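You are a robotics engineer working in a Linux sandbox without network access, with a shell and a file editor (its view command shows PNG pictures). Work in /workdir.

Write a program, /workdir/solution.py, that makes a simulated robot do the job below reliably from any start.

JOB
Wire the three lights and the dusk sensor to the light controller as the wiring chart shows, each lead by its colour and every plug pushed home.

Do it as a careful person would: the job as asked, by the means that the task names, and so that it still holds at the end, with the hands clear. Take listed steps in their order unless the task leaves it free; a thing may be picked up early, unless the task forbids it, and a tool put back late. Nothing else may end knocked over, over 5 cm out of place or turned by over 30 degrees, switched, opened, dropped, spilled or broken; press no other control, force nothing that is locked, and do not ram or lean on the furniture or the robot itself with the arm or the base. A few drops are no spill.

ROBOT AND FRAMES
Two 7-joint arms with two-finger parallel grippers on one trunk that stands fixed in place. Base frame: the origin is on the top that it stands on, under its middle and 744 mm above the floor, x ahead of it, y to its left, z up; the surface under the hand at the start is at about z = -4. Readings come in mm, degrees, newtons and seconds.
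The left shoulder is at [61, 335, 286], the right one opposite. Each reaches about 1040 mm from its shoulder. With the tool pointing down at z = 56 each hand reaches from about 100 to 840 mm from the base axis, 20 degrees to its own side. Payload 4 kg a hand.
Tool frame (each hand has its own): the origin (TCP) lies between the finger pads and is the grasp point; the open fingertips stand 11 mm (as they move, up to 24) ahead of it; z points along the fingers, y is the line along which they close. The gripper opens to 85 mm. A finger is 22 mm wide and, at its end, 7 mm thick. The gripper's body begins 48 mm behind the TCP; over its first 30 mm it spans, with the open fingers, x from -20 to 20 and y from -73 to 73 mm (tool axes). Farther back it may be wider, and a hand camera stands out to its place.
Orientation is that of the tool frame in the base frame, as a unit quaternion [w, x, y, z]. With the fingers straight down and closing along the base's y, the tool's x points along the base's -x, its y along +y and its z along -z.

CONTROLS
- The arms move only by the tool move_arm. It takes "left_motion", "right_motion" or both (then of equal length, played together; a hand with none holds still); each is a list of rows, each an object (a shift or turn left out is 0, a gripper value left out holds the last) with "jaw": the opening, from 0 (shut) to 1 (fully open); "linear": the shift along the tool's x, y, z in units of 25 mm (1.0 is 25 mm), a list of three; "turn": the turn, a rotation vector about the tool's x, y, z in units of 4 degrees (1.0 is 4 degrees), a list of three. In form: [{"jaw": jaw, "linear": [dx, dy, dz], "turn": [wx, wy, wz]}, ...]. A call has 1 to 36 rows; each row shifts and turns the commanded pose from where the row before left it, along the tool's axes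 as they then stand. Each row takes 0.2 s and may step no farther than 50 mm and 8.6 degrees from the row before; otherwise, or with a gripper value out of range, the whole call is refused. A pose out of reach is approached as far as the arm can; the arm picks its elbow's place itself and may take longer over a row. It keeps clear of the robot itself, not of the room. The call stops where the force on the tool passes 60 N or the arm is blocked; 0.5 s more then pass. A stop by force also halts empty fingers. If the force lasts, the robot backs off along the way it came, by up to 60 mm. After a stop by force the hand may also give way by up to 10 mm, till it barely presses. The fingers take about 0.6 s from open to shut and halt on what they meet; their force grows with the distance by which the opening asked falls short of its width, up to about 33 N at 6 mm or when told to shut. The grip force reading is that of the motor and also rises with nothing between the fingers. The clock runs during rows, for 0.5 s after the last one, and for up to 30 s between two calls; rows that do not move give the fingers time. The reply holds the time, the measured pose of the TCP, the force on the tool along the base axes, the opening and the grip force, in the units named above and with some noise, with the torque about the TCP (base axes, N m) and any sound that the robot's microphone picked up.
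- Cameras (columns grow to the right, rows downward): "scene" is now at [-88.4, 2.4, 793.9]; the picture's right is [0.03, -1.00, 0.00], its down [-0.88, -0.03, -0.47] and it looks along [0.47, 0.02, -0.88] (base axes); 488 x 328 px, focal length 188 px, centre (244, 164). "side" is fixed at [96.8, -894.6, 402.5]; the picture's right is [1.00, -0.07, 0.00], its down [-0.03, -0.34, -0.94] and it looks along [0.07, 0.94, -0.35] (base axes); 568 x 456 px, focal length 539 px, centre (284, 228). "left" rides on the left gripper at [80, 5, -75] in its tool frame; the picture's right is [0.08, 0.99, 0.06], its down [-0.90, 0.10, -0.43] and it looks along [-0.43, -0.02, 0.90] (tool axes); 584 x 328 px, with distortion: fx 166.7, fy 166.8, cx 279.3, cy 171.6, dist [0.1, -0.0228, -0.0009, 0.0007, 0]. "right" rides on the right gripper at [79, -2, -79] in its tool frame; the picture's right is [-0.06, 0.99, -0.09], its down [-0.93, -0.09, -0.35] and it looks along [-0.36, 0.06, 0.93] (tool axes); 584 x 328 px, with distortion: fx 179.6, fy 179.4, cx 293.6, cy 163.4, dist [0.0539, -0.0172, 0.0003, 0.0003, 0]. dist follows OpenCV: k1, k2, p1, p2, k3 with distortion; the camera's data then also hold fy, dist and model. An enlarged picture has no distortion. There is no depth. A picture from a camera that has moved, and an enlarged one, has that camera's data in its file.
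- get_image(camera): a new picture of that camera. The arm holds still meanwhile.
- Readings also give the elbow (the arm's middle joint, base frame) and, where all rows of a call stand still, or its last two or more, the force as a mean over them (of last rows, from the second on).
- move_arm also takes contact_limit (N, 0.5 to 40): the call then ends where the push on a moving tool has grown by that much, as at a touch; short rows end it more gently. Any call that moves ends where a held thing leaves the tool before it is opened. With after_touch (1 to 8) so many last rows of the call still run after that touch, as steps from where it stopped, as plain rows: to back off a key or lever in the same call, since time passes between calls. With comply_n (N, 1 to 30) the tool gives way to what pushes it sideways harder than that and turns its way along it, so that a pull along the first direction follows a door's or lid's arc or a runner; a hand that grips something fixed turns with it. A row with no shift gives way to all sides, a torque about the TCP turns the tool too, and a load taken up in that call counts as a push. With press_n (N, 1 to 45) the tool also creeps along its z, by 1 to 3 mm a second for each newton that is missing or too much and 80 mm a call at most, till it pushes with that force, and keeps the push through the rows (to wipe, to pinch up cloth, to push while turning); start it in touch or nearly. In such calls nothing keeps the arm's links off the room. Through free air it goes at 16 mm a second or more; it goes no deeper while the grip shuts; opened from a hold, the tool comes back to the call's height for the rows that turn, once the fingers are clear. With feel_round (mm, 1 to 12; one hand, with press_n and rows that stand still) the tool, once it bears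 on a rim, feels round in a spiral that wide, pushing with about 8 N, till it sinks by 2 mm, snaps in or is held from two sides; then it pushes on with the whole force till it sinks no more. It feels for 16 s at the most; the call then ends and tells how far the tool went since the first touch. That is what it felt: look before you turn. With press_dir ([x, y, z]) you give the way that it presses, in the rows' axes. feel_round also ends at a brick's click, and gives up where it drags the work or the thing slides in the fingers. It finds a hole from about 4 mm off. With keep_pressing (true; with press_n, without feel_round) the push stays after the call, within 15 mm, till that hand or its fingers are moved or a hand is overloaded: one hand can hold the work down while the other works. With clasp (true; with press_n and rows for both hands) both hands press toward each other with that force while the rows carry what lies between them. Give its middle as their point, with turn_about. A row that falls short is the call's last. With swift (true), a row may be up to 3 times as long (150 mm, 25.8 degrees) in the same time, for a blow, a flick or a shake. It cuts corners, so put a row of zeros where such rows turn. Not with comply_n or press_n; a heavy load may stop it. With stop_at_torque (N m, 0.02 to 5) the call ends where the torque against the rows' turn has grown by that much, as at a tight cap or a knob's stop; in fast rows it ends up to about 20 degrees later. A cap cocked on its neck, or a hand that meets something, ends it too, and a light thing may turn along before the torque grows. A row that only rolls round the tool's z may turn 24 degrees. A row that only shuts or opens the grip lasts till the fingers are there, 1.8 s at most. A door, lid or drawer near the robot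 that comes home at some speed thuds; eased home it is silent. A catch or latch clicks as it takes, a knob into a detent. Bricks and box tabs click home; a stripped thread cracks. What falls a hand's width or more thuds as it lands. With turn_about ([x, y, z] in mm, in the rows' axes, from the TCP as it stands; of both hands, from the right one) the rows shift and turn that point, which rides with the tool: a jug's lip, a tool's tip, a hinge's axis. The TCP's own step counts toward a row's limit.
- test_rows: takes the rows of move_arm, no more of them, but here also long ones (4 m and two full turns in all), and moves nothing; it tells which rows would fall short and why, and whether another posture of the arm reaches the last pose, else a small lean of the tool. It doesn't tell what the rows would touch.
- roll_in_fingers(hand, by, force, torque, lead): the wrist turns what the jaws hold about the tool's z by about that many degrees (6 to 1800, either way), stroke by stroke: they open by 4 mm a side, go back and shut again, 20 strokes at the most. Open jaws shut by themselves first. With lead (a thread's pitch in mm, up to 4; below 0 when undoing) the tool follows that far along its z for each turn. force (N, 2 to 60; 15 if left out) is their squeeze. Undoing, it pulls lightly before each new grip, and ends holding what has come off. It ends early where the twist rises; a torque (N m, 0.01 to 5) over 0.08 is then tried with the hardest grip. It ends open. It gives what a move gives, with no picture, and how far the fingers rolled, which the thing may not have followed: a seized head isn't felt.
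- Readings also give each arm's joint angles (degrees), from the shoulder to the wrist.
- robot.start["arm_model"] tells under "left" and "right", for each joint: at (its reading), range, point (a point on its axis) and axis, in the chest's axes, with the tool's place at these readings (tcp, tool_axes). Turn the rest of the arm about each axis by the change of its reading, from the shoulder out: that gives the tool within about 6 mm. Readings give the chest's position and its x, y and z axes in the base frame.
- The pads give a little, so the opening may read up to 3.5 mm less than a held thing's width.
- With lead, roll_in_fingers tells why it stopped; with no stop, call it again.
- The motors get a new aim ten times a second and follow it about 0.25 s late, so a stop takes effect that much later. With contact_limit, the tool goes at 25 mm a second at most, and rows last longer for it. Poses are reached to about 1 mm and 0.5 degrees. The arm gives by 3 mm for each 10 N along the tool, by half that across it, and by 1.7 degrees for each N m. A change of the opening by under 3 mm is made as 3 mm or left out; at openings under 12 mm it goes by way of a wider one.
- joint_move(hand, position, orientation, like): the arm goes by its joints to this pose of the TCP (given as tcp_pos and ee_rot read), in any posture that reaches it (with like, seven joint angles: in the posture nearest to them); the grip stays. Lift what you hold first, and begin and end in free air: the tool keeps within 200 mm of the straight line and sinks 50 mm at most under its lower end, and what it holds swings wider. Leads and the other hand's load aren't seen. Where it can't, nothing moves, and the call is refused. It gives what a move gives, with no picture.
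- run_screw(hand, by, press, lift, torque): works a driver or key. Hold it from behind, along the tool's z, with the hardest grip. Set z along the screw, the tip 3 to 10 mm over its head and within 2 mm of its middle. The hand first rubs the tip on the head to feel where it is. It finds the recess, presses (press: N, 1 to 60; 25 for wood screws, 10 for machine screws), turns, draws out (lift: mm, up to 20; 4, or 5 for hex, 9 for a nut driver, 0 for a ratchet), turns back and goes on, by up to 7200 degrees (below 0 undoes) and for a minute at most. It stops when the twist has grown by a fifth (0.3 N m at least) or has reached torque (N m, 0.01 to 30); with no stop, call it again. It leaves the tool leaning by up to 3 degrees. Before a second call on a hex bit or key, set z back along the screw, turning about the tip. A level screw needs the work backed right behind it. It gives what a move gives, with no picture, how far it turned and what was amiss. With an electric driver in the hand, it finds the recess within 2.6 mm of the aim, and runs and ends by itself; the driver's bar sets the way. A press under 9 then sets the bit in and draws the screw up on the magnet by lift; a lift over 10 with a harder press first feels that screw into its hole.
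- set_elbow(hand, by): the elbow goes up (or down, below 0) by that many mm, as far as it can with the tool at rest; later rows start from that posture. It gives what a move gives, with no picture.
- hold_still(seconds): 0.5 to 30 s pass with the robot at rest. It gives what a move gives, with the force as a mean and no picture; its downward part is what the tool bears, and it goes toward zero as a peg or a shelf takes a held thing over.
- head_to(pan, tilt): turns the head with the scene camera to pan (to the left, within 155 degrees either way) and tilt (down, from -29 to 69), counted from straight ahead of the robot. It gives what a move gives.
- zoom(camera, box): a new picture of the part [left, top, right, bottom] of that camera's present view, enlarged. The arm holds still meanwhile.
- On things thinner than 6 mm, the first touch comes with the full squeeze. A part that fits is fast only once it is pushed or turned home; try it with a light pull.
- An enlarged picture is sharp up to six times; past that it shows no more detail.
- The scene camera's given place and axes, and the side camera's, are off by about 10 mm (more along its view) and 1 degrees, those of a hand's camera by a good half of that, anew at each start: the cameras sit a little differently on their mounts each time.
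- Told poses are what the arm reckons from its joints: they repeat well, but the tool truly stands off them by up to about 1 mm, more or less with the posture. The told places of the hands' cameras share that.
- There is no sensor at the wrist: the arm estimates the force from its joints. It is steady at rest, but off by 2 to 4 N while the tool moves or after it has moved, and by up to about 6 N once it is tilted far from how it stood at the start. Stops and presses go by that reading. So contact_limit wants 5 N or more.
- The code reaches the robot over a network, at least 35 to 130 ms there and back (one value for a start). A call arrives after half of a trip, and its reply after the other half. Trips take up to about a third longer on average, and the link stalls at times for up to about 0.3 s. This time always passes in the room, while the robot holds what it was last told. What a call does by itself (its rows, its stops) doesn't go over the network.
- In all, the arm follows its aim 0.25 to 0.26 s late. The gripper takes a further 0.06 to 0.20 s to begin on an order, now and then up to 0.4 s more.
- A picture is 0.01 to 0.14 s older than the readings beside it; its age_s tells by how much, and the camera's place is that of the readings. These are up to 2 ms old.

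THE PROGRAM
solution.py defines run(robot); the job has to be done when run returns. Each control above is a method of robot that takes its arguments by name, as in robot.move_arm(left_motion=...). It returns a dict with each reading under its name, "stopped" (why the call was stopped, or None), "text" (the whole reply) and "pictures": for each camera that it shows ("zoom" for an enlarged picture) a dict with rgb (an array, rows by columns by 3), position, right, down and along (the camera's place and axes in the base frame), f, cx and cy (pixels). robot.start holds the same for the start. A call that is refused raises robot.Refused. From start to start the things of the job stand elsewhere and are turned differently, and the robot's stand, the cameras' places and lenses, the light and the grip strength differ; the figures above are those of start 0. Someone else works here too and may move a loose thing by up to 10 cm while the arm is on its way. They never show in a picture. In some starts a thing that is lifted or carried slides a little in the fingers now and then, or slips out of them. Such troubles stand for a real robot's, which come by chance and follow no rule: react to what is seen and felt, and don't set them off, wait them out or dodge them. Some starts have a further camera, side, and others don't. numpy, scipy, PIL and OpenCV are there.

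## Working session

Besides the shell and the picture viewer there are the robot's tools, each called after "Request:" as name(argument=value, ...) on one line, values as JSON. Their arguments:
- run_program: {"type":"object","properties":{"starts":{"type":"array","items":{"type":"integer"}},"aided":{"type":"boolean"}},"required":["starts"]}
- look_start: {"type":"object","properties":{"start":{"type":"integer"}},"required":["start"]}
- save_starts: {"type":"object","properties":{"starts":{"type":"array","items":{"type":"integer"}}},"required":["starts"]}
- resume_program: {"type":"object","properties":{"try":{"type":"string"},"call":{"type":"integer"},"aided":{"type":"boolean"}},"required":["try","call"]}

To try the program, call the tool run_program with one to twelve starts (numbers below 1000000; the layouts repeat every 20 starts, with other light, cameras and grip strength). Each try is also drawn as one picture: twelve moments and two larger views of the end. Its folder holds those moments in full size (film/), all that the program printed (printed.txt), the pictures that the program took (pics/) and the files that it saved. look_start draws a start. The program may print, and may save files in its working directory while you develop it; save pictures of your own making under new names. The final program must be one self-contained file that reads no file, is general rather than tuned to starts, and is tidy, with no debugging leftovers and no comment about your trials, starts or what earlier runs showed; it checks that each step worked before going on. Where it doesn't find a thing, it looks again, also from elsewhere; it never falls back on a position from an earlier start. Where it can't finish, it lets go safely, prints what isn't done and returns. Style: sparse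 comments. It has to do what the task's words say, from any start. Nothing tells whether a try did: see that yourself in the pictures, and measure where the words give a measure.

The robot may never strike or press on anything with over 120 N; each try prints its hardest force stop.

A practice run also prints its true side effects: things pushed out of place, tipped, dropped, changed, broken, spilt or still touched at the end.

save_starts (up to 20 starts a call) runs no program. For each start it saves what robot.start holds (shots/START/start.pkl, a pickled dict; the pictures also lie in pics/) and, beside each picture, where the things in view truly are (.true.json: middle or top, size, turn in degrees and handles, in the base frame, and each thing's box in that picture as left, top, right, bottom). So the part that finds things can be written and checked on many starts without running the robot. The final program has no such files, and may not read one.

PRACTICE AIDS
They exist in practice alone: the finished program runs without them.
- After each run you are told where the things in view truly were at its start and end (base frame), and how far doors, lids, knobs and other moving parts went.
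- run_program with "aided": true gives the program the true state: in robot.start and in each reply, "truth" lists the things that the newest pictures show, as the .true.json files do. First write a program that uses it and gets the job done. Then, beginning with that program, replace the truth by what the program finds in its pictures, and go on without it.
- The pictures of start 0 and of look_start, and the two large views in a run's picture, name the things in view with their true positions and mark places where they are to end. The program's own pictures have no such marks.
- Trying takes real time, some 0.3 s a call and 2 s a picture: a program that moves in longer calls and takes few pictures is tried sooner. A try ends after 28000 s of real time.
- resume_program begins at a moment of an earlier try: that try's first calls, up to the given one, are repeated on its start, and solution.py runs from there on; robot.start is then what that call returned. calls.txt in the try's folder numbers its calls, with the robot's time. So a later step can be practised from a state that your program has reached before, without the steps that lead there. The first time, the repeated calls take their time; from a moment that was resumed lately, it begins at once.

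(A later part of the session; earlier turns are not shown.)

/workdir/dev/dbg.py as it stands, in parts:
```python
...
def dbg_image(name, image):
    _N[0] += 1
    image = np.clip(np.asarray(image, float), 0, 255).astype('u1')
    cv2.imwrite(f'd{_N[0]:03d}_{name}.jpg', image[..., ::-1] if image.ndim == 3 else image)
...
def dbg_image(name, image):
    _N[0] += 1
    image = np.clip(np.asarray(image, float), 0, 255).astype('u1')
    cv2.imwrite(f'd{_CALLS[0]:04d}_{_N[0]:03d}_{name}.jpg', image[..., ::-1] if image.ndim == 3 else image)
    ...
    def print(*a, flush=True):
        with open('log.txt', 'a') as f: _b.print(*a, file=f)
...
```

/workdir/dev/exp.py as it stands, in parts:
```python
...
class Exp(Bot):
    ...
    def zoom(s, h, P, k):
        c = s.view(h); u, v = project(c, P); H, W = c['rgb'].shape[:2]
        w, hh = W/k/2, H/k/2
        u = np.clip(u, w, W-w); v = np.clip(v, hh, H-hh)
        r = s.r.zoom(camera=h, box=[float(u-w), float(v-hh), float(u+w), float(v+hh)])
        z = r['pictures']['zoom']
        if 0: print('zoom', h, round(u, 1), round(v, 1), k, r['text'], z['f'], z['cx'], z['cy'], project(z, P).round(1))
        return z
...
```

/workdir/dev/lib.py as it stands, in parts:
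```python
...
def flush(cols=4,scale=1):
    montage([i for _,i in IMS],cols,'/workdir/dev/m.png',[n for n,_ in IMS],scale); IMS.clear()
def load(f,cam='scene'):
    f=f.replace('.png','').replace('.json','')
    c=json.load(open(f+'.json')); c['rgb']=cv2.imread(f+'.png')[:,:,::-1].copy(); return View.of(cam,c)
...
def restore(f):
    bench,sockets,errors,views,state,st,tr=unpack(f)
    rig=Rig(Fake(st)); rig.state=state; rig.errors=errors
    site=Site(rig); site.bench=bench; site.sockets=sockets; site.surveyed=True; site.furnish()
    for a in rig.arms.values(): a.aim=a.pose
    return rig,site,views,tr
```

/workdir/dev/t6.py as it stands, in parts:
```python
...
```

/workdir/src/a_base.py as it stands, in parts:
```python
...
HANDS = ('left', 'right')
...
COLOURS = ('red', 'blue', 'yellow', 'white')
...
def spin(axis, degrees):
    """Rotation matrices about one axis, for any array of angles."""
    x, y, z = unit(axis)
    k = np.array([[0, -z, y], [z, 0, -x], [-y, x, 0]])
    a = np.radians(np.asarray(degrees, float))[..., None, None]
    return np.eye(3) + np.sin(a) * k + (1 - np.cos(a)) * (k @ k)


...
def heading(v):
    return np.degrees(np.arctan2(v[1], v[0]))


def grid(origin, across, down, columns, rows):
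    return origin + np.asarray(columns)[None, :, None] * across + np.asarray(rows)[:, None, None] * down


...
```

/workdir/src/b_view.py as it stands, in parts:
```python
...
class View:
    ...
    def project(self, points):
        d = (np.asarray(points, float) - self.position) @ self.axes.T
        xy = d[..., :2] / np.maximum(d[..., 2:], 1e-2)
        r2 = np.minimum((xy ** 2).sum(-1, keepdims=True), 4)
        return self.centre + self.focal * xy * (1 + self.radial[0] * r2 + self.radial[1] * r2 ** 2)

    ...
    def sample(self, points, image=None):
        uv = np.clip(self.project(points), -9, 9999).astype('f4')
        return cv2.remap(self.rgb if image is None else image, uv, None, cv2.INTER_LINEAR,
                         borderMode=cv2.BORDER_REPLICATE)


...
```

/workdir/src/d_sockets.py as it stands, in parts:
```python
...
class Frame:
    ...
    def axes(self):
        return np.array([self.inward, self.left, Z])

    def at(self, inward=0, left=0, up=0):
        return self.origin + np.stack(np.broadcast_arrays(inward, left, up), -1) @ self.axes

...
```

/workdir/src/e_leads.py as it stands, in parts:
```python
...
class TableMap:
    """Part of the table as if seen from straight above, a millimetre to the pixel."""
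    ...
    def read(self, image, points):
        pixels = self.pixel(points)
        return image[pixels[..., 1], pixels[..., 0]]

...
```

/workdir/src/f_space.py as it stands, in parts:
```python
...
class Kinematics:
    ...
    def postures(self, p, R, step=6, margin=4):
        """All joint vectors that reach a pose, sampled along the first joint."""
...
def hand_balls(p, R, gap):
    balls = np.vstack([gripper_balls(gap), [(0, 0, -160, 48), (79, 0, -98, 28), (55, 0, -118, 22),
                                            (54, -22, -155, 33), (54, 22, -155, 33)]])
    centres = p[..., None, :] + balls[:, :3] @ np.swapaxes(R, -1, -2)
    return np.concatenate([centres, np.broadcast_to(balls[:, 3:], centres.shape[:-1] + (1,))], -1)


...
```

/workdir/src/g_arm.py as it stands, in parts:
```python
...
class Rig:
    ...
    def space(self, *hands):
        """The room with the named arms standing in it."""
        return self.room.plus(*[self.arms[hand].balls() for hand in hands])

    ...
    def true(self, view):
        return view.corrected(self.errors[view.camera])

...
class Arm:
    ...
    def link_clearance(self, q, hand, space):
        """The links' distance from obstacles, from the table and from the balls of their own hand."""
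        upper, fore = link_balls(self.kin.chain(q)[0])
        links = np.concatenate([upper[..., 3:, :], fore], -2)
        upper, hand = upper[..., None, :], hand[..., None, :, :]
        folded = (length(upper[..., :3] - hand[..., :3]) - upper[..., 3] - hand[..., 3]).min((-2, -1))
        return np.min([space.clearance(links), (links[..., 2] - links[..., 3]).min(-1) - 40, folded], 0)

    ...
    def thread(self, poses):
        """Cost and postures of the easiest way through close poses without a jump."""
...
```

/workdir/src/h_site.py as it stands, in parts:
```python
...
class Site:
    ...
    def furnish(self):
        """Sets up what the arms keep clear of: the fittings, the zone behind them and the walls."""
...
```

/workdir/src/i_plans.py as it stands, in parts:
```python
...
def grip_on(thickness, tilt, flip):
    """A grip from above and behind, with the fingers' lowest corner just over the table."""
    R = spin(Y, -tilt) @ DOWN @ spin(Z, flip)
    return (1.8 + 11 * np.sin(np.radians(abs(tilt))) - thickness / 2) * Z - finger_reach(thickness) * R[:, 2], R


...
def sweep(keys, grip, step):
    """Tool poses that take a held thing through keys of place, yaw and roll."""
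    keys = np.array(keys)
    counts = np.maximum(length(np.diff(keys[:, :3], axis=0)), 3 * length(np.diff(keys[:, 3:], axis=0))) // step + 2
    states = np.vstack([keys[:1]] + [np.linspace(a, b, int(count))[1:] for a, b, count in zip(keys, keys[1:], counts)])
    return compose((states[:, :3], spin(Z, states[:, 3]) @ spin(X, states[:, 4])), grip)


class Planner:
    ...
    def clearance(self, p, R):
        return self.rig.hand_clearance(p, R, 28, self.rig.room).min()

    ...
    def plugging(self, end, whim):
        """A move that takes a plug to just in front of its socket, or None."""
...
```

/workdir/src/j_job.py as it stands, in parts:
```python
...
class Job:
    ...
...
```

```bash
        away = unit((point - post) * [1, 1, 0])
        point = point + away * max(75 - length((point - post)[:2]), 0)
        for arm in sorted(self.rig.arms.values(), key=lambda arm: length(arm.foot - point)):
            if attempt(arm.view_from, point[None], point + 260 * Z + 110 * away, Z):
                return arm.hand
        raise Trouble('no hand can look there')

    def photograph(self, table, camera, points, times):
        rig = self.rig
        eye, blinds = rig.eye(camera), rig.arms[camera].blinds() if camera in HANDS else rig.space(*HANDS)
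        views = [rig.true(view) for view in rig.tiles(camera, eye.project(points[~blinds.hides(eye.position, points)]), times)]
        if not views:
            raise Trouble('the table is not in view')
        dbg_views(self, views, blinds)
        table.add(views, blinds, self.width)

    def search(self, table, spot):
        points = table.points(20)
        self.photograph(table, self.peer(spot + 15 * Z), points[length(points - spot) < 190], 2.2)

    def overview(self):
        self.park()
        table = TableMap(self.site.bench, 40, 430, 630)
        self.photograph(table, 'scene', table.points(20), 4)
        return table

    def wrap_length(self, run):
        """How much cord from the run's start has to be drawn out from behind a post."""
        inward, left, _ = np.moveaxis((run[:, None] - self.rig.posts) @ self.site.bench.axes.T, -1, 0)
        behind = (inward[1:] < 0) & (left[1:] * left[:-1] <= 0)
        return arc_lengths(run)[1:][behind[:, behind.sum(0) % 2 == 1].any(1)].max(initial=0)

    def ends_of(self, colour, table):
        site = self.site
        names = sorted(site.chart[colour], key=lambda name: (name not in site.seated, site.bench.local(site.sockets[name].origin)[1]))
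        plugs = [site.seated[name] for name in names if name in site.seated]
        if len(plugs) == 2:
            return []
        plugs = (plugs + [plug for plug in table.plugs if plug.colour == colour])[:2]
        run = table.trace(colour, self.rig.posts, *[plug.tail for plug in plugs])
        if names[0] not in site.seated and (run[0] - run[-1]) @ site.bench.left > 0:
            names.reverse()
        return [End(colour, *names[::way], plug, run[::way], self.wrap_length(run[::way]))
                for way, plug in zip((1, -1), plugs + [None, None]) if names[::way][0] not in site.seated]

    def loose_ends(self, table):
        """The ends still to be plugged in; the hands look for those that the head does not see."""
        searched = []
        while True:
            ends, spots = [], []
            for colour in COLOURS:
                try:
                    ends += self.ends_of(colour, table)
                except Trouble as trouble:
                    print(trouble)
                    spots += [self.site.bench.at(-150, left) for left in (400, -400, 0)]
            spots = [end.run[0] + 30 * unit(end.run[0] - end.run[6]) for end in ends if not end.plug] + spots
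            spots = [spot for spot in spots if all(length(spot - other) > 70 for other in searched)]
            if not spots or len(searched) == 4:
                self.park()
                dbg_state(self, table, ends)
                return ends
            searched.append(spots[0])
            attempt(self.search, table, spots[0])

    def touch_down(self, arm, depth):
        """Lowers the fingers till they touch, and gives the TCP's place there."""
        if not arm.slide(arm.aim[0] - depth * Z, step=1, contact_limit=6):
            raise Trouble('the table was not felt')
        return arm.pose[0]

    def feel_table(self):
        move = self.planner.touching(self.overview())
        arm, bench = move.arm, self.site.bench
        arm.travel(move.postures[0], move.poses[0])
        try:
            arm.open_to(16)
            arm.ease(move.poses[1])
            height = self.touch_down(arm, 26)[2] - finger_reach(arm.gap)
        finally:
            arm.slide(*move.poses[0])
        dbg('table', height, [t['centre'][2] - t['size'][0] / 2 for t in _TRUTH.get('now', []) if 'plug' in t['name']])
        self.rig.table = bench.origin[2] = height
        self.site.furnish()

    def close_look(self, move, opening):
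        """Hovers over the thing to be taken and maps the table round it."""
        arm, spot = move.arm, compose(move.poses[1], inverse(move.grip))[0]
        arm.travel(move.postures[0], move.poses[0])
        arm.open_to(opening)
        view = self.rig.true(self.rig.look(arm.hand, around(spot, 50)))
        table = TableMap(Frame(np.append(spot[:2], self.rig.table), X), 60, 60, 60)
        table.add([view], arm.blinds(), self.width)
        return spot, view, table

    def lower_onto(self, arm, pose):
        if self.planner.clearance(*pose) < 0:
            raise Trouble('there is no room for the fingers')
        arm.slide(pose[0] + 45 * Z, pose[1])
        arm.slide(pose[0] + 20 * Z, contact_limit=6)

    def take_plug(self, end, move):
        """Grips the plug, and gives the tool's pose in the plug's frame."""
        arm = move.arm
        spot, view, table = self.close_look(move, end.plug.width + 11)
        near = [plug for plug in table.plugs if plug.colour == end.colour and length(plug.middle - spot) < 25 and plug.pin @ end.plug.pin > 0.9]
        plug = fit_plug([view], near[0] if near else end.plug, (2, 2, 0.7, 3, 3, 4, 0.4))
        dbg_plug('hover', view, plug, end.plug)
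        if plug.score < 0.55 or filling(view, plug) < 0.6:
            raise Trouble(f'the {end.colour} plug is not where it was')
        level = spin(Z, heading(plug.pin))
        p, R = compose((plug.middle, level), move.grip)
        beside = grid(plug.middle, level[:, 0], level[:, 1], (-10, 0, 10), (-13, 13))
        lifts = (3.5,) if table.elbow_room(end.colour, beside).min() < 7 else (0, 4)
        self.lower_onto(arm, (p, R))
        for lift in lifts:
            arm.open_to(plug.width + 11)
            if arm.slide(p + lift * Z, step=2, contact_limit=6):
                if arm.pose[0][2] > p[2] + 5.5:
                    raise Trouble(f'something lies over the {end.colour} plug')
                arm.slide(arm.pose[0] + Z)
            arm.open_to(0)
            dbg('  grip', lift, arm.gap, arm.force, arm.pose[0] - p)
            if abs(arm.gap - plug.width) < 2:
                return compose(inverse(plug.pose), arm.pose)
        raise Trouble(f'the {end.colour} plug was not gripped well')

    def carry(self, arm, steps):
        gap = arm.gap
        for pose, posture in steps:
            arm.ease(pose, posture)
            if arm.gap < 0.6 * gap:
                raise Trouble('the lead slipped out of the fingers')

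    def sight_grip(self, arm, colour, grip):
        """The tool's pose in the frame of the held plug, as the hand's camera sees it."""
        p, R = inverse(grip)
        pin = unit(R[:, 0] * [1, 0, 1])
        left = Y * np.sign(R[1, 1])
        guess = Plug(colour, *compose(arm.pose, (p * [1, 0, 1], np.column_stack([pin, left, np.cross(pin, left)]))), arm.gap + 0.2)
        view = self.rig.true(self.rig.look(arm.hand, around(guess.middle, 32)))
        for spread in (1, 3):
            plug = fit_plug([view], guess, (1.5 * spread, 0.4, 1.5 * spread, 0.5, 4 * spread, 0.7, 0.1))
            dbg_plug('held', view, plug, guess)
            if plug.score > 0.6:
                return compose(inverse(plug.pose), arm.pose)
        raise Trouble(f'the {colour} plug sits badly in the fingers')

    def push_home(self, arm, seat, inward, feel):
        """Pushes till the plug snaps in or will go no farther, and tells whether it is home."""
        rig, calm = self.rig, arm.force
        snaps = rig.heard.count('snap')
        arm.slide(seat[0] - 10 * inward, step=4, contact_limit=8)
        if feel:
            arm.rows([{}] * 3, press_n=20, press_dir=(inward @ arm.aim[1]).tolist(), feel_round=6)
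        for _ in range(16):
            push, short = (calm - arm.force) @ inward, (seat[0] - arm.pose[0]) @ inward
            dbg('  push', push, 'short', short, 'F', arm.force - calm)
            if rig.heard.count('snap') > snaps:
                return short < 4
            if push > 43 or push > 13 and short > 7.5 or short < -4:
                return abs(short) < 1
            arm.slide(arm.aim[0] + 3.5 * inward, step=2)
        return False

    def insert(self, end, move, grip):
        arm, socket = move.arm, self.site.sockets[end.socket]
        gate = compose(move.poses[-1], inverse(move.grip))
        home = Plug(end.colour, socket.at(-arm.gap - 0.2), gate[1], arm.gap + 0.2)
        for feel in (False, True, True):
            grip = self.sight_grip(arm, end.colour, grip)
            seat = compose(home.pose, grip)
            if self.planner.clearance(*seat) < -1 or angle_between(grip[1], move.grip[1]) > 20:
                raise Trouble(f'the {end.colour} plug has slid too far in the fingers')
            arm.ease(compose(gate, grip))
            if self.push_home(arm, seat, socket.inward, feel):
                arm.slide(arm.pose[0], step=5)
                self.site.seated[end.socket], self.width = home, home.width
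                return
            arm.slide(*compose(gate, grip), step=5)
        raise Trouble(f'the {end.colour} plug does not go into {end.socket}')

    def set_down(self, move):
        """Takes a held plug back along its way to where there is room, and lowers it."""
        arm = move.arm
        reached = min(range(1, len(move.poses)), key=lambda k: length(move.poses[k][0] - arm.pose[0]) + angle_between(move.poses[k][1], arm.pose[1]))
        for k in range(reached - 1, 1, -1):
            p, R = move.poses[k]
            arm.slide(p, R)
            low = np.append(p[:2], move.poses[1][0][2] + 6)
            if self.planner.clearance(np.linspace(low, p, 5), R) > 22 or k == 2:
                arm.slide(low, contact_limit=6)
                return

    def let_go(self, arm, opening):
        """Opens the fingers and draws them off by the way that has most room."""
        arm.open_to(opening)
        p, R = arm.pose
        rise = self.rig.table + 100 - p[2]
        if rise > 5:
            upright = unit(Z - R[:, 1] * R[2, 1])
            ways = [np.linspace(p, p + max(rise, 30) * spin(R[:, 1], lean) @ upright, 6)[1:] for lean in (0, -15, 15, -30, 30)]
            arm.slide(max(ways, key=lambda way: min(self.planner.clearance(way, R), 12))[-1], R, contact_limit=15)

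    def plug_in(self, end, move):
        arm = move.arm
        try:
            grip = self.take_plug(end, move)
            self.carry(arm, zip(move.poses[2:], [*move.postures[2:-1], None]))
            self.insert(end, move, grip)
            print(f'{end.colour} is in {end.socket}')
        except Trouble:
            if 2 < arm.gap < self.width + 5:
                attempt(self.set_down, move)
            raise
        finally:
            self.let_go(arm, self.width + 11)
            self.site.furnish()

    def draw_out(self, end, move):
        arm = move.arm
        try:
            spot, view, table = self.close_look(move, 16)
            dbg_image('cord', view.rgb)
            cord = table.points(1)[table.cords[end.colour]]
            if not len(cord) or length(cord - spot).min() > 15:
                raise Trouble(f'the {end.colour} cord is not where it was')
            cord = cord[length(cord - cord[length(cord - spot).argmin()]) < 14]
            along = np.linalg.svd(cord - cord.mean(0))[2][0]
            R = move.poses[1][1]
            R = spin(Z, wrap(2 * (heading(along) - heading(R[:, 0]))) / 2) @ R
            self.lower_onto(arm, (cord.mean(0) + move.grip[0], R))
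            arm.slide(arm.aim[0] - 14 * Z, step=3, contact_limit=6)
            arm.slide(self.touch_down(arm, 16) + 0.8 * Z)
            arm.open_to(0)
            dbg('  cord grip', arm.gap, arm.force, arm.pose[0][2] - self.rig.table - 24)
            if not 1 < arm.gap < 6.5:
                raise Trouble(f'the {end.colour} cord was not gripped well')
            self.carry(arm, zip(move.poses[2:-1], move.postures[2:]))
        finally:
            self.let_go(arm, 20)

    def urgency(self, end, ends, table):
        """Plugs that later work would bury come first, and so do moves that pull the cord rather than push it."""
        socket = self.site.sockets[end.socket]
        others = np.array([socket.local(other.run[0]) for other in ends if other is not end]).reshape(-1, 3)
        buried = ((others[:, 0] > -130) & (np.abs(others[:, 1]) < 65)).sum()
        pull = length(socket.origin - end.run[-1]) - length(end.run[0] - end.run[-1])
        crowded = end.plug is not None and table.elbow_room(end.colour, end.plug.middle) < 18
        return 0.15 * pull - 60 * buried - 40 * crowded - 40 * (end.partner in self.site.seated) - 70 * self.failures[end.socket]

    def advance(self):
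        """Makes one move."""
        table = self.overview()
        ends = self.loose_ends(table)
        steps = [(self.urgency(end, ends, table) - drawing * (60 + end.wrapped / 4), drawing, end) for end in ends for drawing in (False, True)]
        for _, drawing, end in sorted(steps, key=lambda step: -step[0]):
            whim = 40 * min(self.failures[end.socket], 3)
            if drawing:
                move = self.planner.drawing(end, table, whim)
            else:
                move = end.plug and not end.wrapped and end.socket not in self.awkward and self.planner.plugging(end, whim)
            dbg('try', end.colour, end.socket, 'draw' if drawing else 'plug', move and (move.arm.hand, round(move.cost), len(move.poses)))
            if move:
                self.awkward.discard(end.socket)
                if not attempt(self.draw_out if drawing else self.plug_in, end, move):
                    self.failures[end.socket] += 1
                    if not drawing and self.failures[end.socket] > 1:
                        self.awkward.add(end.socket)
                return
        self.awkward.clear()
        raise Trouble('no move was found')

    def check_seat(self, name):
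        """Looks whether a plug is still home in its socket."""
        rig, home = self.rig, self.site.seated[name]
        hidden = rig.space(*HANDS).hides(rig.eye('scene').position, np.array([home.middle, home.tail]) + 13 * Z).any()
        view = rig.true(rig.look(self.peer(home.middle + 13 * Z) if hidden else 'scene', around(home.middle, 45)))
        plug = fit_plug([view], home, (2, 1, 0.3, 4, 1, 1, 0.2))
        dbg_plug('seat', view, plug, home)
        if plug.score < 0.4 or filling(view, plug) < 0.5 or (home.middle - plug.middle) @ home.pin > 3.5:
            del self.site.seated[name]
            self.site.furnish()
            raise Trouble(f'the plug in {name} is not home')

    def wire(self):
        seated = self.site.seated
        if not any(attempt(self.feel_table) for _ in range(3)):
            raise Trouble("the table's height is not known")
        idle = 0
        for _ in range(40):
            self.rig.heard = ''
            idle = 0 if attempt(self.advance) else idle + 1
            if len(seated) == 8 or 'pop' in self.rig.heard:
                for name in list(seated):
                    self.park()
                    attempt(self.check_seat, name)
            if len(seated) == 8 or idle == 3:
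                return


def run(robot):
    site = Site(Rig(robot))
    job = Job(site)
    if attempt(site.survey) or attempt(site.survey):
        attempt(job.wire)
    job.park()
    missing = [name for name in LETTERS + DEVICES if name not in site.seated]
    print('not done: no plug in ' + ', '.join(missing) if missing else 'done: all eight plugs are home')
    dbg_end(site)
EOF
python3 - <<'EOF'
def sub(f, a, b, n=1):
    s = open(f).read()
    assert s.count(a) >= 1, (f, a)
    open(f, 'w').write(s.replace(a, b, n))
f='/workdir/src/g_arm.py'
old='''    def hand_clearance(self, p, R, gap, space):
        balls = hand_balls(p, R, gap)
        bulky = balls[..., 3] > 10
        return np.minimum(space.clearance(balls), np.where(bulky, balls[..., 2] - balls[..., 3] - self.rig.table - 12, 99).min(-1))

'''
sub(f, old, '')
sub(f, '    def true(self, view):', old.replace('self.rig.table','self.table')+'    def true(self, view):')
sub(f, 'if self.hand_clearance(', 'if self.rig.hand_clearance(')
open('/workdir/dev/dbg.py','a').write('''def dbg_option(move, penalty, room, gate):
    R = move.grip[1]
    dbg('  option tilt', np.degrees(np.arcsin(R[0, 2])).round(), 'flip', int(R[1, 1] < 0), 'roll', gate[4], 'room', room, move.arm.hand, np.round(move.cost))
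def dbg_views(job, views, blinds):
    rig, site = job.rig, job.site
    if '_f' in globals(): return
    if 'saved' not in _TRUTH:
        _TRUTH['saved'] = 1
        dbg_save('site', site.bench, site.sockets, rig.errors, views, {k: v for k, v in rig.state.items() if k != 'pictures'},
                 {**rig.robot.start, 'pictures': {k: v for k, v in rig.robot.start['pictures'].items() if k != 'side'}}, _TRUTH.get('now'))
    else:
        dbg_save('views', views, blinds, site.seated, rig.table, {k: v for k, v in rig.state.items() if k != 'pictures'}, rig.head)
def dbg_end(site):
    import builtins
    site.rig.look('scene', site.bench.corners((-250, 60), (-380, 380), (0, 60)))
    builtins.print('SEATED', len(site.seated), 'calls', _CALLS[0])
''')
EOF
cat > dev/sub.py <<'EOF'
def sub(f, a, b, n=1):
    f = f if f.startswith('/') else '/workdir/' + f
    s = open(f).read()
    assert s.count(a) >= 1, (f, a)
    open(f, 'w').write(s.replace(a, b, n))
EOF
cat > dev/t6.py <<'EOF'
exec(open('/workdir/dev/lib.py').read())
CH={'red':('A','STEP'),'blue':('B','POST'),'yellow':('C','SENSOR'),'white':('D','SPOT')}
dbg_option=lambda *a:0
def desc(m):
    if not m: return '-'
    R=m.grip[1]; roll=compose(m.poses[-1],inverse(m.grip))[1]
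    return f"{m.arm.hand[0]} t{np.degrees(np.arcsin(R[0,2])):.0f}{'F' if R[1,1]<0 else ''} r{np.degrees(np.arcsin(roll[2,1])):.0f} c{m.cost:.0f}"
if __name__=='__main__':
  for f in sorted(glob.glob(sys.argv[1])):
    rig,site,views,tr=restore(f); b=site.bench; site.chart=CH
    T=[t for t in tr if 'plug' in t['name']]; rig.table=b.origin[2]=np.median([t['centre'][2]-t['size'][0]/2 for t in T]); site.furnish()
    job=Job(site); t0=time.time()
    m=TableMap(b,40,430,630); m.add(views,rig.space(*HANDS),16.3)
    ends=[e for c in COLOURS for e in job.ends_of(c,m)]
    out=[]
    for e in ends:
        mv=e.plug and not e.wrapped and job.planner.plugging(e,0)
        out.append(f"{e.socket}:{desc(mv) if e.plug else '?'}{' W%d'%e.wrapped if e.wrapped else ''}")
        if not mv and not job.planner.drawing(e,m,0): out[-1]+=' NODRAW'
    print(f.split('/')[-2],' | '.join(out),round(time.time()-t0), job.planner.touching(m).poses[1][0])
EOF
python3 dev/t6.py 'runs/01[01]*/*site.pkl'; df -h /workdir | tail -1
```

```text
[0 0s] draw yellow SENSOR at 72.67 [-234.8 -153.     3. ] turn -25 far 110 worth 224.06 free 71.63 plug to [-212.5 -118.6    3. ] left 61.36
010_start200 A:- NODRAW | STEP:- NODRAW | POST:r t25 r15 c51 | B:l t34F r15 c129 | C:r t25 r0 c60 | SENSOR:- | D:l t25 r0 c22 | SPOT:l t25 r0 c71 6 [175.6 -19.   30.3]
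[0 0s] draw red A at 107.08 [-137.   -3.    3.] turn 0 far 170 worth 151.3 free 7.1 plug to [-129.4   60.2    3. ] left 23.62
[0 0s] draw blue POST at 36.7 [-185.4  126.     3. ] turn 0 far 110 worth 238.21 free 31.93 plug to [-168.1   54.7    3. ] left 21.23
[0 0s] draw blue B at 205.39 [-163.7   48.     3. ] turn -25 far 240 worth 187.7 free 23.75 plug to [-124.8   73.5    3. ] left 27.64
[0 0s] draw yellow SENSOR at 53.83 [-104. -135.    3.] turn 0 far 240 worth 221.89 free 19.68 plug to [-105.9   51.2    3. ] left 53.44
010_start216 STEP:l t25 r0 c22 | A:? | POST:- | B:? | C:l t4 r0 c80 | SENSOR:? | D:l t4F r0 c117 | SPOT:- NODRAW 4 [ 211.3 -185.8   30.3]
[0 0s] draw blue B at 71.33 [-233.  -93.    3.] turn -50 far 170 worth 221.39 free 123.2 plug to [-142.4  -44.1    3. ] right 25.55
[0 0s] draw blue POST at 147.15 [-181.2   36.     3. ] turn 50 far 240 worth 206.93 free 46.25 plug to [-137.5  -49.     3. ] right 48.11
[0 0s] draw yellow SENSOR at 30.13 [-158.  -234.7    3. ] turn -75 far 110 worth 223.73 free 34.56 plug to [ -96.5 -287.7    3. ] left 20.5
[0 0s] draw yellow C at 129.78 [-128.6   66.     3. ] turn 0 far 240 worth 211.7 free 18.15 plug to [-116.2  -43.9    3. ] right 30.97
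[0 0s] draw white D at 177.77 [-89.  80.   3.] turn 0 far 170 worth 216.93 free 30.02 plug to [-85.3  88.    3. ] right 39.46
011_start201 A:- NODRAW | STEP:? NODRAW | B:? | POST:? | SENSOR:- | C:? | SPOT:r t25 r0 c21 | D:- 5 [176.8 168.1  29.3]
[0 0s] draw blue POST at 431.74 [-316.3 -186.     3. ] turn 50 far 240 worth -30.12 free 67.49 plug to [-365.   12.    3.] left 52.82
[0 0s] draw blue B at 386.52 [-380.5  114.     3. ] turn -50 far 320 worth -8.05 free 106.67 plug to [-365.   -3.    3.] right 39.59
[0 0s] draw white SPOT at 223.96 [ -73.7 -126.     3. ] turn -25 far 320 worth 191.28 free 40.94 plug to [-85.5 -28.7   3. ] right 85.6
011_start205 STEP:r t34 r15 c70 | A:r t34 r0 c63 | POST:- W257 | B:- W241 | SENSOR:l t25 r-30 c107 | C:r t25 r0 c68 | D:l t25 r0 c19 | SPOT:- 4 [162.6  36.   27.8]
[0 0s] draw blue B at 344.33 [-181.2  150.     3. ] turn 0 far 240 worth 198.65 free 62.08 plug to [-149.1   54.     3. ] left 75.27
[0 0s] draw white D at 109.55 [-79.6 114.    3. ] turn 0 far 110 worth 215.32 free 18.15 plug to [-78.9 113.3   3. ] right 95.69
011_start207 A:r t14 r0 c86 | STEP:l t25 r0 c55 | B:- | POST:l t25 r0 c56 | SENSOR:r t14 r-45 c103 | C:l t14 r-30 c77 | SPOT:r t14F r15 c92 | D:- 5 [241.9 336.9  30.3]
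[0 0s] draw red STEP at 15.85 [-98. 294.   3.] turn 0 far 240 worth 198.62 free 16.24 plug to [-103.2   69.9    3. ] right 110.85
[0 0s] draw blue POST at 52.72 [-252.7   93.     3. ] turn 0 far 60 worth 213.15 free 53.35 plug to [-249.6   86.3    3. ] right 25.77
[0 0s] draw blue B at 75.04 [-269. -252.    3.] turn -75 far 170 worth 213.54 free 73.45 plug to [-163.1 -255.1    3. ] left 93.56
[0 0s] draw yellow C at 344.34 [-131.   48.    3.] turn 0 far 60 worth 198.41 free 18.97 plug to [-73.8 324.    3. ] right 18.87
[0 0s] draw white D at 236.09 [-107.3   54.     3. ] turn 0 far 240 worth 204.15 free 20.06 plug to [-107.    50.1    3. ] right 30.87
011_start209 A:- NODRAW | STEP:? | POST:- | B:- | SENSOR:l t14 r0 c51 | C:- | SPOT:l t25 r0 c34 | D:- 4 [146.   87.6  31.8]
[0 0s] draw blue POST at 76.98 [-223.8   81.     3. ] turn 50 far 170 worth 220.94 free 53.3 plug to [-132.8   46.5    3. ] left 23.34
[0 0s] draw blue B at 136.66 [-201.2  -27.     3. ] turn -50 far 240 worth 207.21 free 22.92 plug to [-132.6   55.1    3. ] left 35.65
[0 0s] draw yellow SENSOR at 97.18 [-168.2  -66.     3. ] turn -25 far 170 worth 204.55 free 15.15 plug to [-143.2    3.1    3. ] left 47.59
[0 0s] draw white SPOT at 88.1 [-143. -159.    3.] turn -25 far 170 worth 223.8 free 20.12 plug to [-96.1 -89.4   3. ] left 71.95
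011_start211 A:- NODRAW | STEP:- NODRAW | POST:? | B:? | C:l t25 r0 c31 | SENSOR:- | D:l t14 r0 c37 | SPOT:? 5 [ 184.9 -174.6   25.8]
[0 0s] draw red STEP at 322.39 [-131.  -90.    3.] turn 0 far 240 worth 186.33 free 19.51 plug to [-128.7   -9.     3. ] left 61.0
[0 0s] draw blue POST at 208.7 [-211.2  -45.     3. ] turn 0 far 170 worth 182.04 free 30.56 plug to [-226.2   -7.8    3. ] right 19.16
[0 0s] draw yellow C at 187.21 [-174.2   -9.     3. ] turn 0 far 170 worth 194.29 free 39.57 plug to [-170.3    9.1    3. ] right 21.24
[0 0s] draw white SPOT at 169.06 [-76.6 -66.    3. ] turn 50 far 170 worth 213.58 free 44.34 plug to [ -92.2 -120.7    3. ] right 26.73
[0 0s] draw white D at 69.09 [-98.6 168.    3. ] turn 0 far 60 worth 235.63 free 53.48 plug to [-89.9 173.8   3. ] right 78.02
011_start213 A:r t14 r0 c45 | STEP:? | B:r t34 r15 c64 | POST:? | SENSOR:l t14 r0 c39 | C:? | SPOT:- | D:- 4 [223.7 215.8  27.3]
[0 0s] draw blue B at 459.97 [-189.  225.    3.] turn 0 far 240 worth 157.16 free 19.51 plug to [-199.7   12.     3. ] left 36.91
[0 0s] draw yellow SENSOR at 152.53 [-136.6 -174.     3. ] turn 0 far 170 worth 210.48 free 24.83 plug to [-156.1 -159.9    3. ] right 33.5
011_start214 A:r t25 r0 c76 | STEP:l t25 r0 c65 | B:- | POST:l t25 r0 c57 | SENSOR:- | C:r t25 r0 c89 | SPOT:- NODRAW | D:- NODRAW 7 [180.9 235.5  28.3]
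[0 0s] draw red STEP at 270.97 [-77.3  45.    3. ] turn 0 far 60 worth 165.04 free 18.02 plug to [-53. 249.   3.] left 35.93
[0 0s] draw red A at 118.01 [-88.7 -51.    3. ] turn 0 far 170 worth 153.96 free 9.59 plug to [-89.3   1.4   3. ] left 56.36
[0 0s] draw blue B at 340.3 [-236.  -21.    3.] turn -50 far 170 worth 14.63 free 129.25 plug to [-263. -210.    3.] left 32.5
[0 0s] draw yellow SENSOR at 411.15 [-81.9 291.    3. ] turn 0 far 60 worth 134.3 free 21.21 plug to [-37.1 -54.    3. ] right 34.97
[0 0s] draw white SPOT at 45.36 [-71.8 -51.    3. ] turn 0 far 110 worth 190.8 free 10.51 plug to [-101.9    6.3    3. ] left 27.99
011_start217 STEP:- | A:? | POST:- W284 NODRAW | B:? W196 | C:l t34 r0 c63 | SENSOR:- | D:l t14 r-15 c46 | SPOT:? 6 [ 100.6 -167.7   32.8]
[0 0s] draw red STEP at 105.21 [-107.  189.    3.] turn 0 far 240 worth 217.78 free 26.74 plug to [-115.5   53.6    3. ] right 41.56
[0 0s] draw blue B at 102.49 [-184.3 -225.     3. ] turn -50 far 110 worth 213.17 free 41.53 plug to [-157.7 -245.     3. ] left 23.25
[0 0s] draw white D at 432.15 [ -85.9 -225.     3. ] turn 0 far 110 worth 153.85 free 22.24 plug to [-63.2  93.    3. ] left 68.51
011_start218 A:r t34 r0 c39 | STEP:? | B:- | POST:r t25 r45 c142 | SENSOR:l t25 r-15 c58 | C:r t25 r15 c94 | SPOT:l t25 r0 c40 | D:- 5 [163.2  86.5  25.8]
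/dev/vda        252G  1.9G   80G   3% /
```

```bash
cd /workdir && cat > dev/t7.py <<'EOF'
__name__='x'
exec(open('/workdir/dev/t6.py').read())
def setup(f):
    rig,site,views,tr=restore(glob.glob(f)[0]); b=site.bench; site.chart=CH
    T=[t for t in tr if 'plug' in t['name']]; rig.table=b.origin[2]=np.median([t['centre'][2]-t['size'][0]/2 for t in T]); site.furnish()
    job=Job(site)
    m=TableMap(b,40,430,630); m.add(views,rig.space(*HANDS),16.3)
    return rig,site,job,m,{e.socket:e for c in COLOURS for e in job.ends_of(c,m)}
def why(job,e,n=3):
    P=job.planner; rig=job.rig; cnt=[0]
    oe,oc=P.easiest,P.crossing
    def ea(poses,grip,pen,whim):
        mv=oe(poses,grip,pen,whim); cnt[0]+=1
        if cnt[0]<=n:
            print(desc(mv))
            for a in rig.arms.values():
                sp=rig.space(a.other); o=[]
                for p in mv.poses:
                    q=a.kin.postures(*p,4,7); r=a.link_clearance(q,hand_balls(*p,30),sp) if len(q) else np.array([])
                    o.append(f'{(r>4).sum()}/{len(q)}')
                k=next((k for k in range(1,len(mv.poses)+1) if a.thread(mv.poses[:k])[1] is None),None)
                print('  ',a.hand,' '.join(o),'breaks',k, a.thread(mv.poses[:k-1])[1][-1] if k and k>1 else '')
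        return mv
    def cr(*a):
        k=oc(*a)
        if not k: print('x',end='')
        return k
    P.easiest,P.crossing=ea,cr; print('==',e.colour,e.socket,e.plug.middle,heading(e.plug.pin).round(),job.site.sockets[e.socket].origin); P.plugging(e,0); P.easiest,P.crossing=oe,oc; print(cnt)
if sys.argv[0].endswith('t7.py'):
    rig,site,job,m,E=setup('runs/010_start200/*site.pkl')
    k=rig.arms['left'].kin; print(k.limits.T,k.points,k.signs, [a.q for a in rig.arms.values()])
    for s in ('A','STEP','SENSOR'): why(job,E[s],2)
EOF
python3 dev/t7.py
```

```text
[[-175. -126. -175.    2. -175. -117. -175.]
 [ 175.  126.  175.  145.  175.  117.  175.]] [[  60.1  329.9  157.5]
 [  60.1  335.3  285.8]
 [  60.1  341.7  496.2]
 [  60.1  335.3  706.6]
 [  60.2  329.   915. ]
 [  60.1  328.8 1021. ]
 [  60.2  328.6 1188.5]
 [  60.2  328.6 1330.5]] [-1.  1.  1.  1.  1.  1.  1.] [array([-20.1, -15.1,  -0.2,  60.2,   0.1,  94.8,   9.4]), array([38.5, -7.5, 58.8, 60.3, -0.3, 94.7, 53.5])]
== red A [ 274.5 -172.5    5. ] -96.0 [334.1  39.8  35. ]
[0]
== red STEP [317.6 360.6   5. ] 71.0 [329.9 164.6  36.3]
[0]
== yellow SENSOR [ 133.6 -292.     5. ] -72.0 [ 344.  -354.1   35. ]
[0]
```

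```bash
cd /workdir && cat > dev/t8.py <<'EOF'
exec(open('/workdir/dev/t7.py').read())
for f in sorted(glob.glob(sys.argv[1])):
    rig,site,job,m,E=setup(f); P=job.planner; w=16.3
    for name,socket in site.sockets.items():
        ok=[]
        for tilt, flip, roll in itertools.product((25, 14, 34, 4), (0, 180), (0, -15, 15, -30, 30, -45, 45,-60,60)):
            grip = grip_on(w, tilt, flip); ly=heading(socket.inward)
            seat, gate = (np.array([*socket.at(-back), ly, roll]) for back in (w, 1.6 * w + 9))
            over = gate + [*spin(socket.inward, roll) @ (36 * Z), 0, 0]
            room=P.clearance(*sweep([over,gate,seat,over],grip,15))
            if room>-3:
                ps=list(zip(*sweep([over,gate,seat],grip,46)))
                c=[a.thread(ps)[0] for a in rig.arms.values()]
                if min(c)<999: ok.append((min(c)+abs(tilt-25)+flip/6+abs(roll)+12*max(5-room,0),f't{tilt}{"F" if flip else ""} r{roll} room{room:.0f} L{c[0]:.0f} R{c[1]:.0f}'))
                if ok and ok[0][0]<45: break
        ok.sort()
        if not ok or ok[0][0]>=60: print(f.split('/')[-2],name,socket.origin,len(ok),[o[1] for o in ok[:3]])
EOF
python3 dev/t8.py 'runs/01[01]*/*site.pkl'; ls runs/009_start114/pics | head -30
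```

```text
010_start200 SENSOR [ 344.  -354.1   35. ] 39 ['t14 r-15 room6 L55 Rinf', 't25 r-30 room8 L53 Rinf', 't14 r-30 room6 L46 Rinf']
010_start216 SPOT [ 318.7 -402.5   39.6] 31 ['t14 r45 room6 Linf R36', 't14 r-30 room6 L55 Rinf', 't14 r30 room6 Linf R62']
011_start201 STEP [338.3 372.5  37.7] 20 ['t25 r45 room5 Linf R50', 't25 r-45 room5 L65 Rinf', 't25F r45 room5 Linf R51']
011_start205 POST [312.9 329.7  34.9] 8 ['t25 r30 room8 Linf R45', 't34 r45 room9 Linf R51', 't25 r45 room3 Linf R43']
011_start205 SENSOR [ 290.8 -308.9   32.8] 27 ['t14 r-15 room6 L37 Rinf', 't25 r-30 room8 L33 Rinf', 't14 r-30 room6 L37 Rinf']
011_start207 SENSOR [136.7 -51.9  38.1] 16 ['t14 r-45 room6 Linf R51', 't4 r-15 room-1 L49 R11', 't4 r0 room-2 L21 R24']
011_start209 POST [288.1 416.7  38.8] 6 ['t25 r-45 room8 L92 Rinf', 't14 r-45 room6 L83 Rinf', 't14F r-45 room6 L77 Rinf']
011_start211 SPOT [ 347.8 -353.1   35. ] 38 ['t14 r-15 room6 L58 Rinf', 't14 r-30 room6 L43 Rinf', 't14 r45 room6 Linf R34']
011_start213 STEP [335.8 367.   35.7] 21 ['t25 r45 room5 Linf R49', 't25 r-45 room5 L75 Rinf', 't25F r45 room5 Linf R49']
011_start214 SENSOR [129.4 -76.2  38.7] 17 ['t4 r-15 room-1 L31 R10', 't4F r0 room-1 L12 R47', 't14 r-45 room2 Linf R45']
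011_start217 SENSOR [ 235.9 -489.5   38.3] 27 ['t14 r30 room6 Linf R35', 't25 r30 room8 Linf R50', 't25 r45 room8 Linf R37']
011_start217 SPOT [ 237.7 -369.6   38.3] 8 ['t14F r-45 room6 L40 Rinf', 't4F r-30 room-1 L40 Rinf', 't4F r-45 room-0 L43 Rinf']
011_start218 POST [313.  393.5  30.9] 11 ['t25 r-45 room8 L73 Rinf', 't14 r-45 room6 L65 Rinf', 't25F r-45 room8 L84 Rinf']
011_start218 STEP [301.6 274.2  31.1] 20 ['t25 r30 room7 Linf R31', 't34 r30 room9 Linf R39', 't25 r45 room6 Linf R39']
000_left.json
000_left.png
000_right.json
000_right.png
000_scene.json
000_scene.png
000_side.json
000_side.png
002_scene.json
002_scene.png
003_zoom.json
003_zoom.png
004_zoom.json
004_zoom.png
005_zoom.json
005_zoom.png
006_zoom.json
006_zoom.png
007_zoom.json
007_zoom.png
008_zoom.json
008_zoom.png
009_zoom.json
009_zoom.png
010_zoom.json
010_zoom.png
011_zoom.json
011_zoom.png
```

```bash
cd /workdir && cat > dev/t9.py <<'EOF'
exec(open('/workdir/dev/t7.py').read())
def wire(v,boxes,col=(0,255,0)):
    im=np.ascontiguousarray(np.clip(v.rgb,0,255).astype('u1'))
    S=np.array(list(itertools.product((-1,1),repeat=3)))
    for c,A,h in boxes:
        P=c+(S*h)@A
        if ((P-v.position)@v.axes[2]).min()<20 or h.max()>200: continue
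        uv=v.project(P).round().astype(int)
        for i in range(8):
            for j in range(i):
                if (S[i]!=S[j]).sum()==1: cv2.line(im,tuple(uv[i].tolist()),tuple(uv[j].tolist()),col,1)
    return im
if sys.argv[0].endswith('t9.py'):
  for d in sys.argv[1:]:
    rig,site,job,m,E=setup(d+'/*site.pkl')
    calls=[l for l in open(d+'/calls.txt')]
    k=0
    for f in sorted(glob.glob(d+'/pics/*zoom.png')):
        n=int(f.split('/')[-1][:3]); l=[c for c in calls if c.split()[0].strip(':.').isdigit() and int(c.split()[0].strip(':.'))==n]
        cam=[c for c in HANDS if l and c in l[0]]
        v=load(f)
        if v.position[2]>700: continue
        k+=1
        v=rig.true(load(f,cam[0] if cam else ('left' if k<=5 else 'right')))
        if k in (1,3,5,6,10): dbg_image(f[-12:],wire(v,rig.room.boxes))
  flush(3,1)
EOF
head -5 runs/011_start214/calls.txt; python3 dev/t9.py runs/011_start214 runs/011_start209
```

```text
1 0.3 s zoom
2 0.4 s zoom
3 0.5 s zoom
4 0.6 s zoom
5 0.7 s zoom
```

View /workdir/dev/m.png

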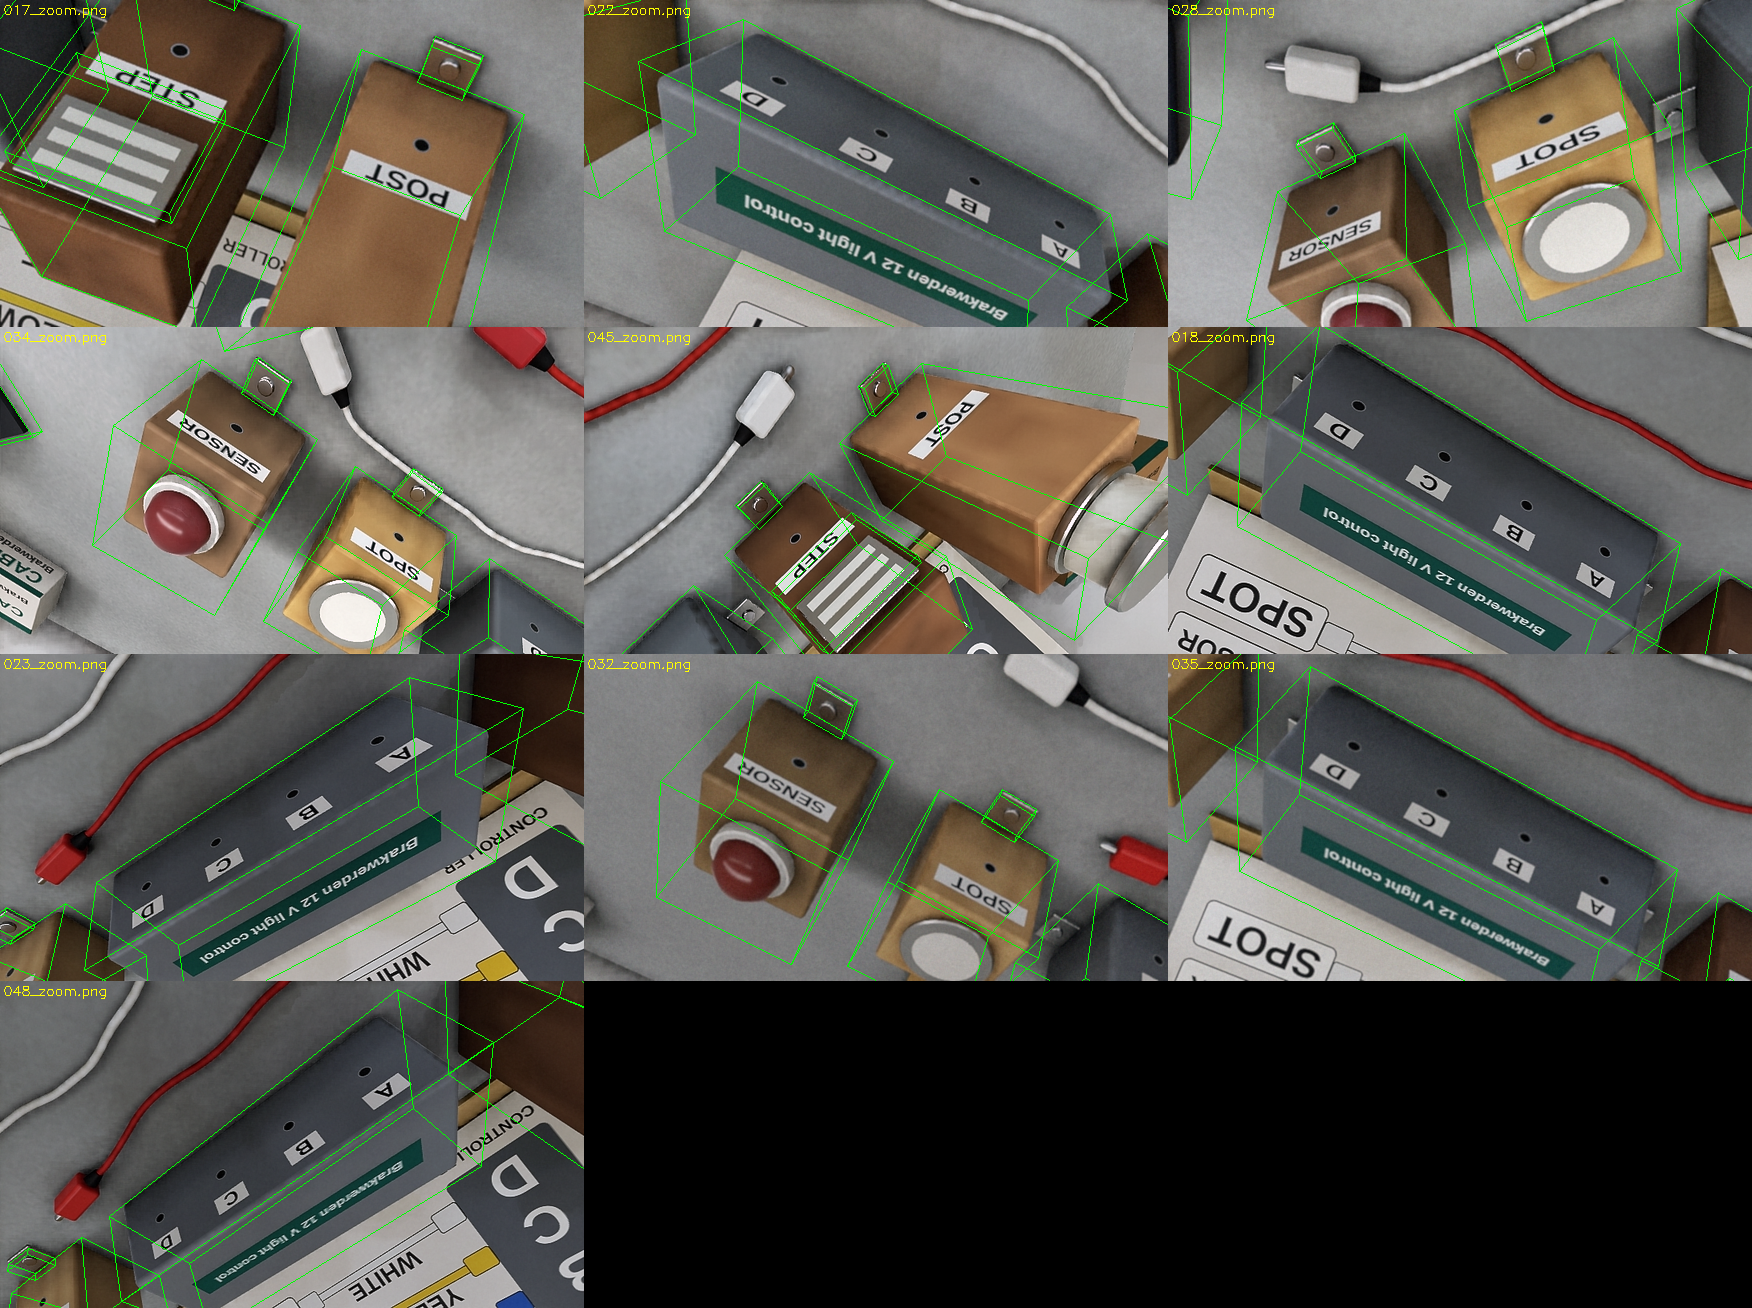

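```bash
cd /workdir && cat > dev/t10.py <<'EOF'
exec(open('/workdir/dev/t7.py').read())
def ortho(d,n,cam,name,span=70,top=260,depth=0):
    rig,site,views,tr=restore(glob.glob(d+'/*site.pkl')[0])
    T=[t for t in tr if 'plug' in t['name']]; z=np.median([t['centre'][2]-t['size'][0]/2 for t in T])
    v=rig.true(load(f'{d}/pics/{n:03d}_zoom',cam)); s=site.sockets[name]
    o=np.append(s.at(depth)[:2],z+top); k=2
    im=np.ascontiguousarray(np.clip(1.3*v.sample(grid(o,-s.left,-Z,np.arange(-span,span,1/k),np.arange(0,top,1/k))),0,255).astype('u1'))
    for h in range(0,top,10):
        cv2.line(im,(0,(top-h)*k),(span*2*k if h%50==0 else 12,(top-h)*k),(0,255,0),1)
        cv2.line(im,(span*k-4,(top-h)*k),(span*k+4,(top-h)*k),(0,255,0),1)
        if h%20==0: cv2.putText(im,str(h),(14,(top-h)*k+4),0,0.4,(255,255,0),1)
    for u in range(-span,span,10): cv2.line(im,((u+span)*k,(top-50)*k-5),((u+span)*k,(top-50)*k+5),(0,255,0),1)
    dbg_image(name+str(depth),im)
a,b='runs/011_start214','runs/011_start209'
ortho(a,34,'right','SENSOR');ortho(a,34,'right','SENSOR',depth=35);ortho(a,34,'right','SPOT');ortho(a,45,'right','POST');ortho(a,45,'right','POST',depth=35);ortho(a,45,'right','STEP')
ortho(a,22,'left','A');ortho(a,22,'left','D');ortho(b,32,'left','SENSOR');ortho(b,32,'left','SPOT');ortho(b,18,'left','A');ortho(b,18,'left','D')
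flush(6,1)
EOF
python3 dev/t10.py
```

```text
(no output)
```

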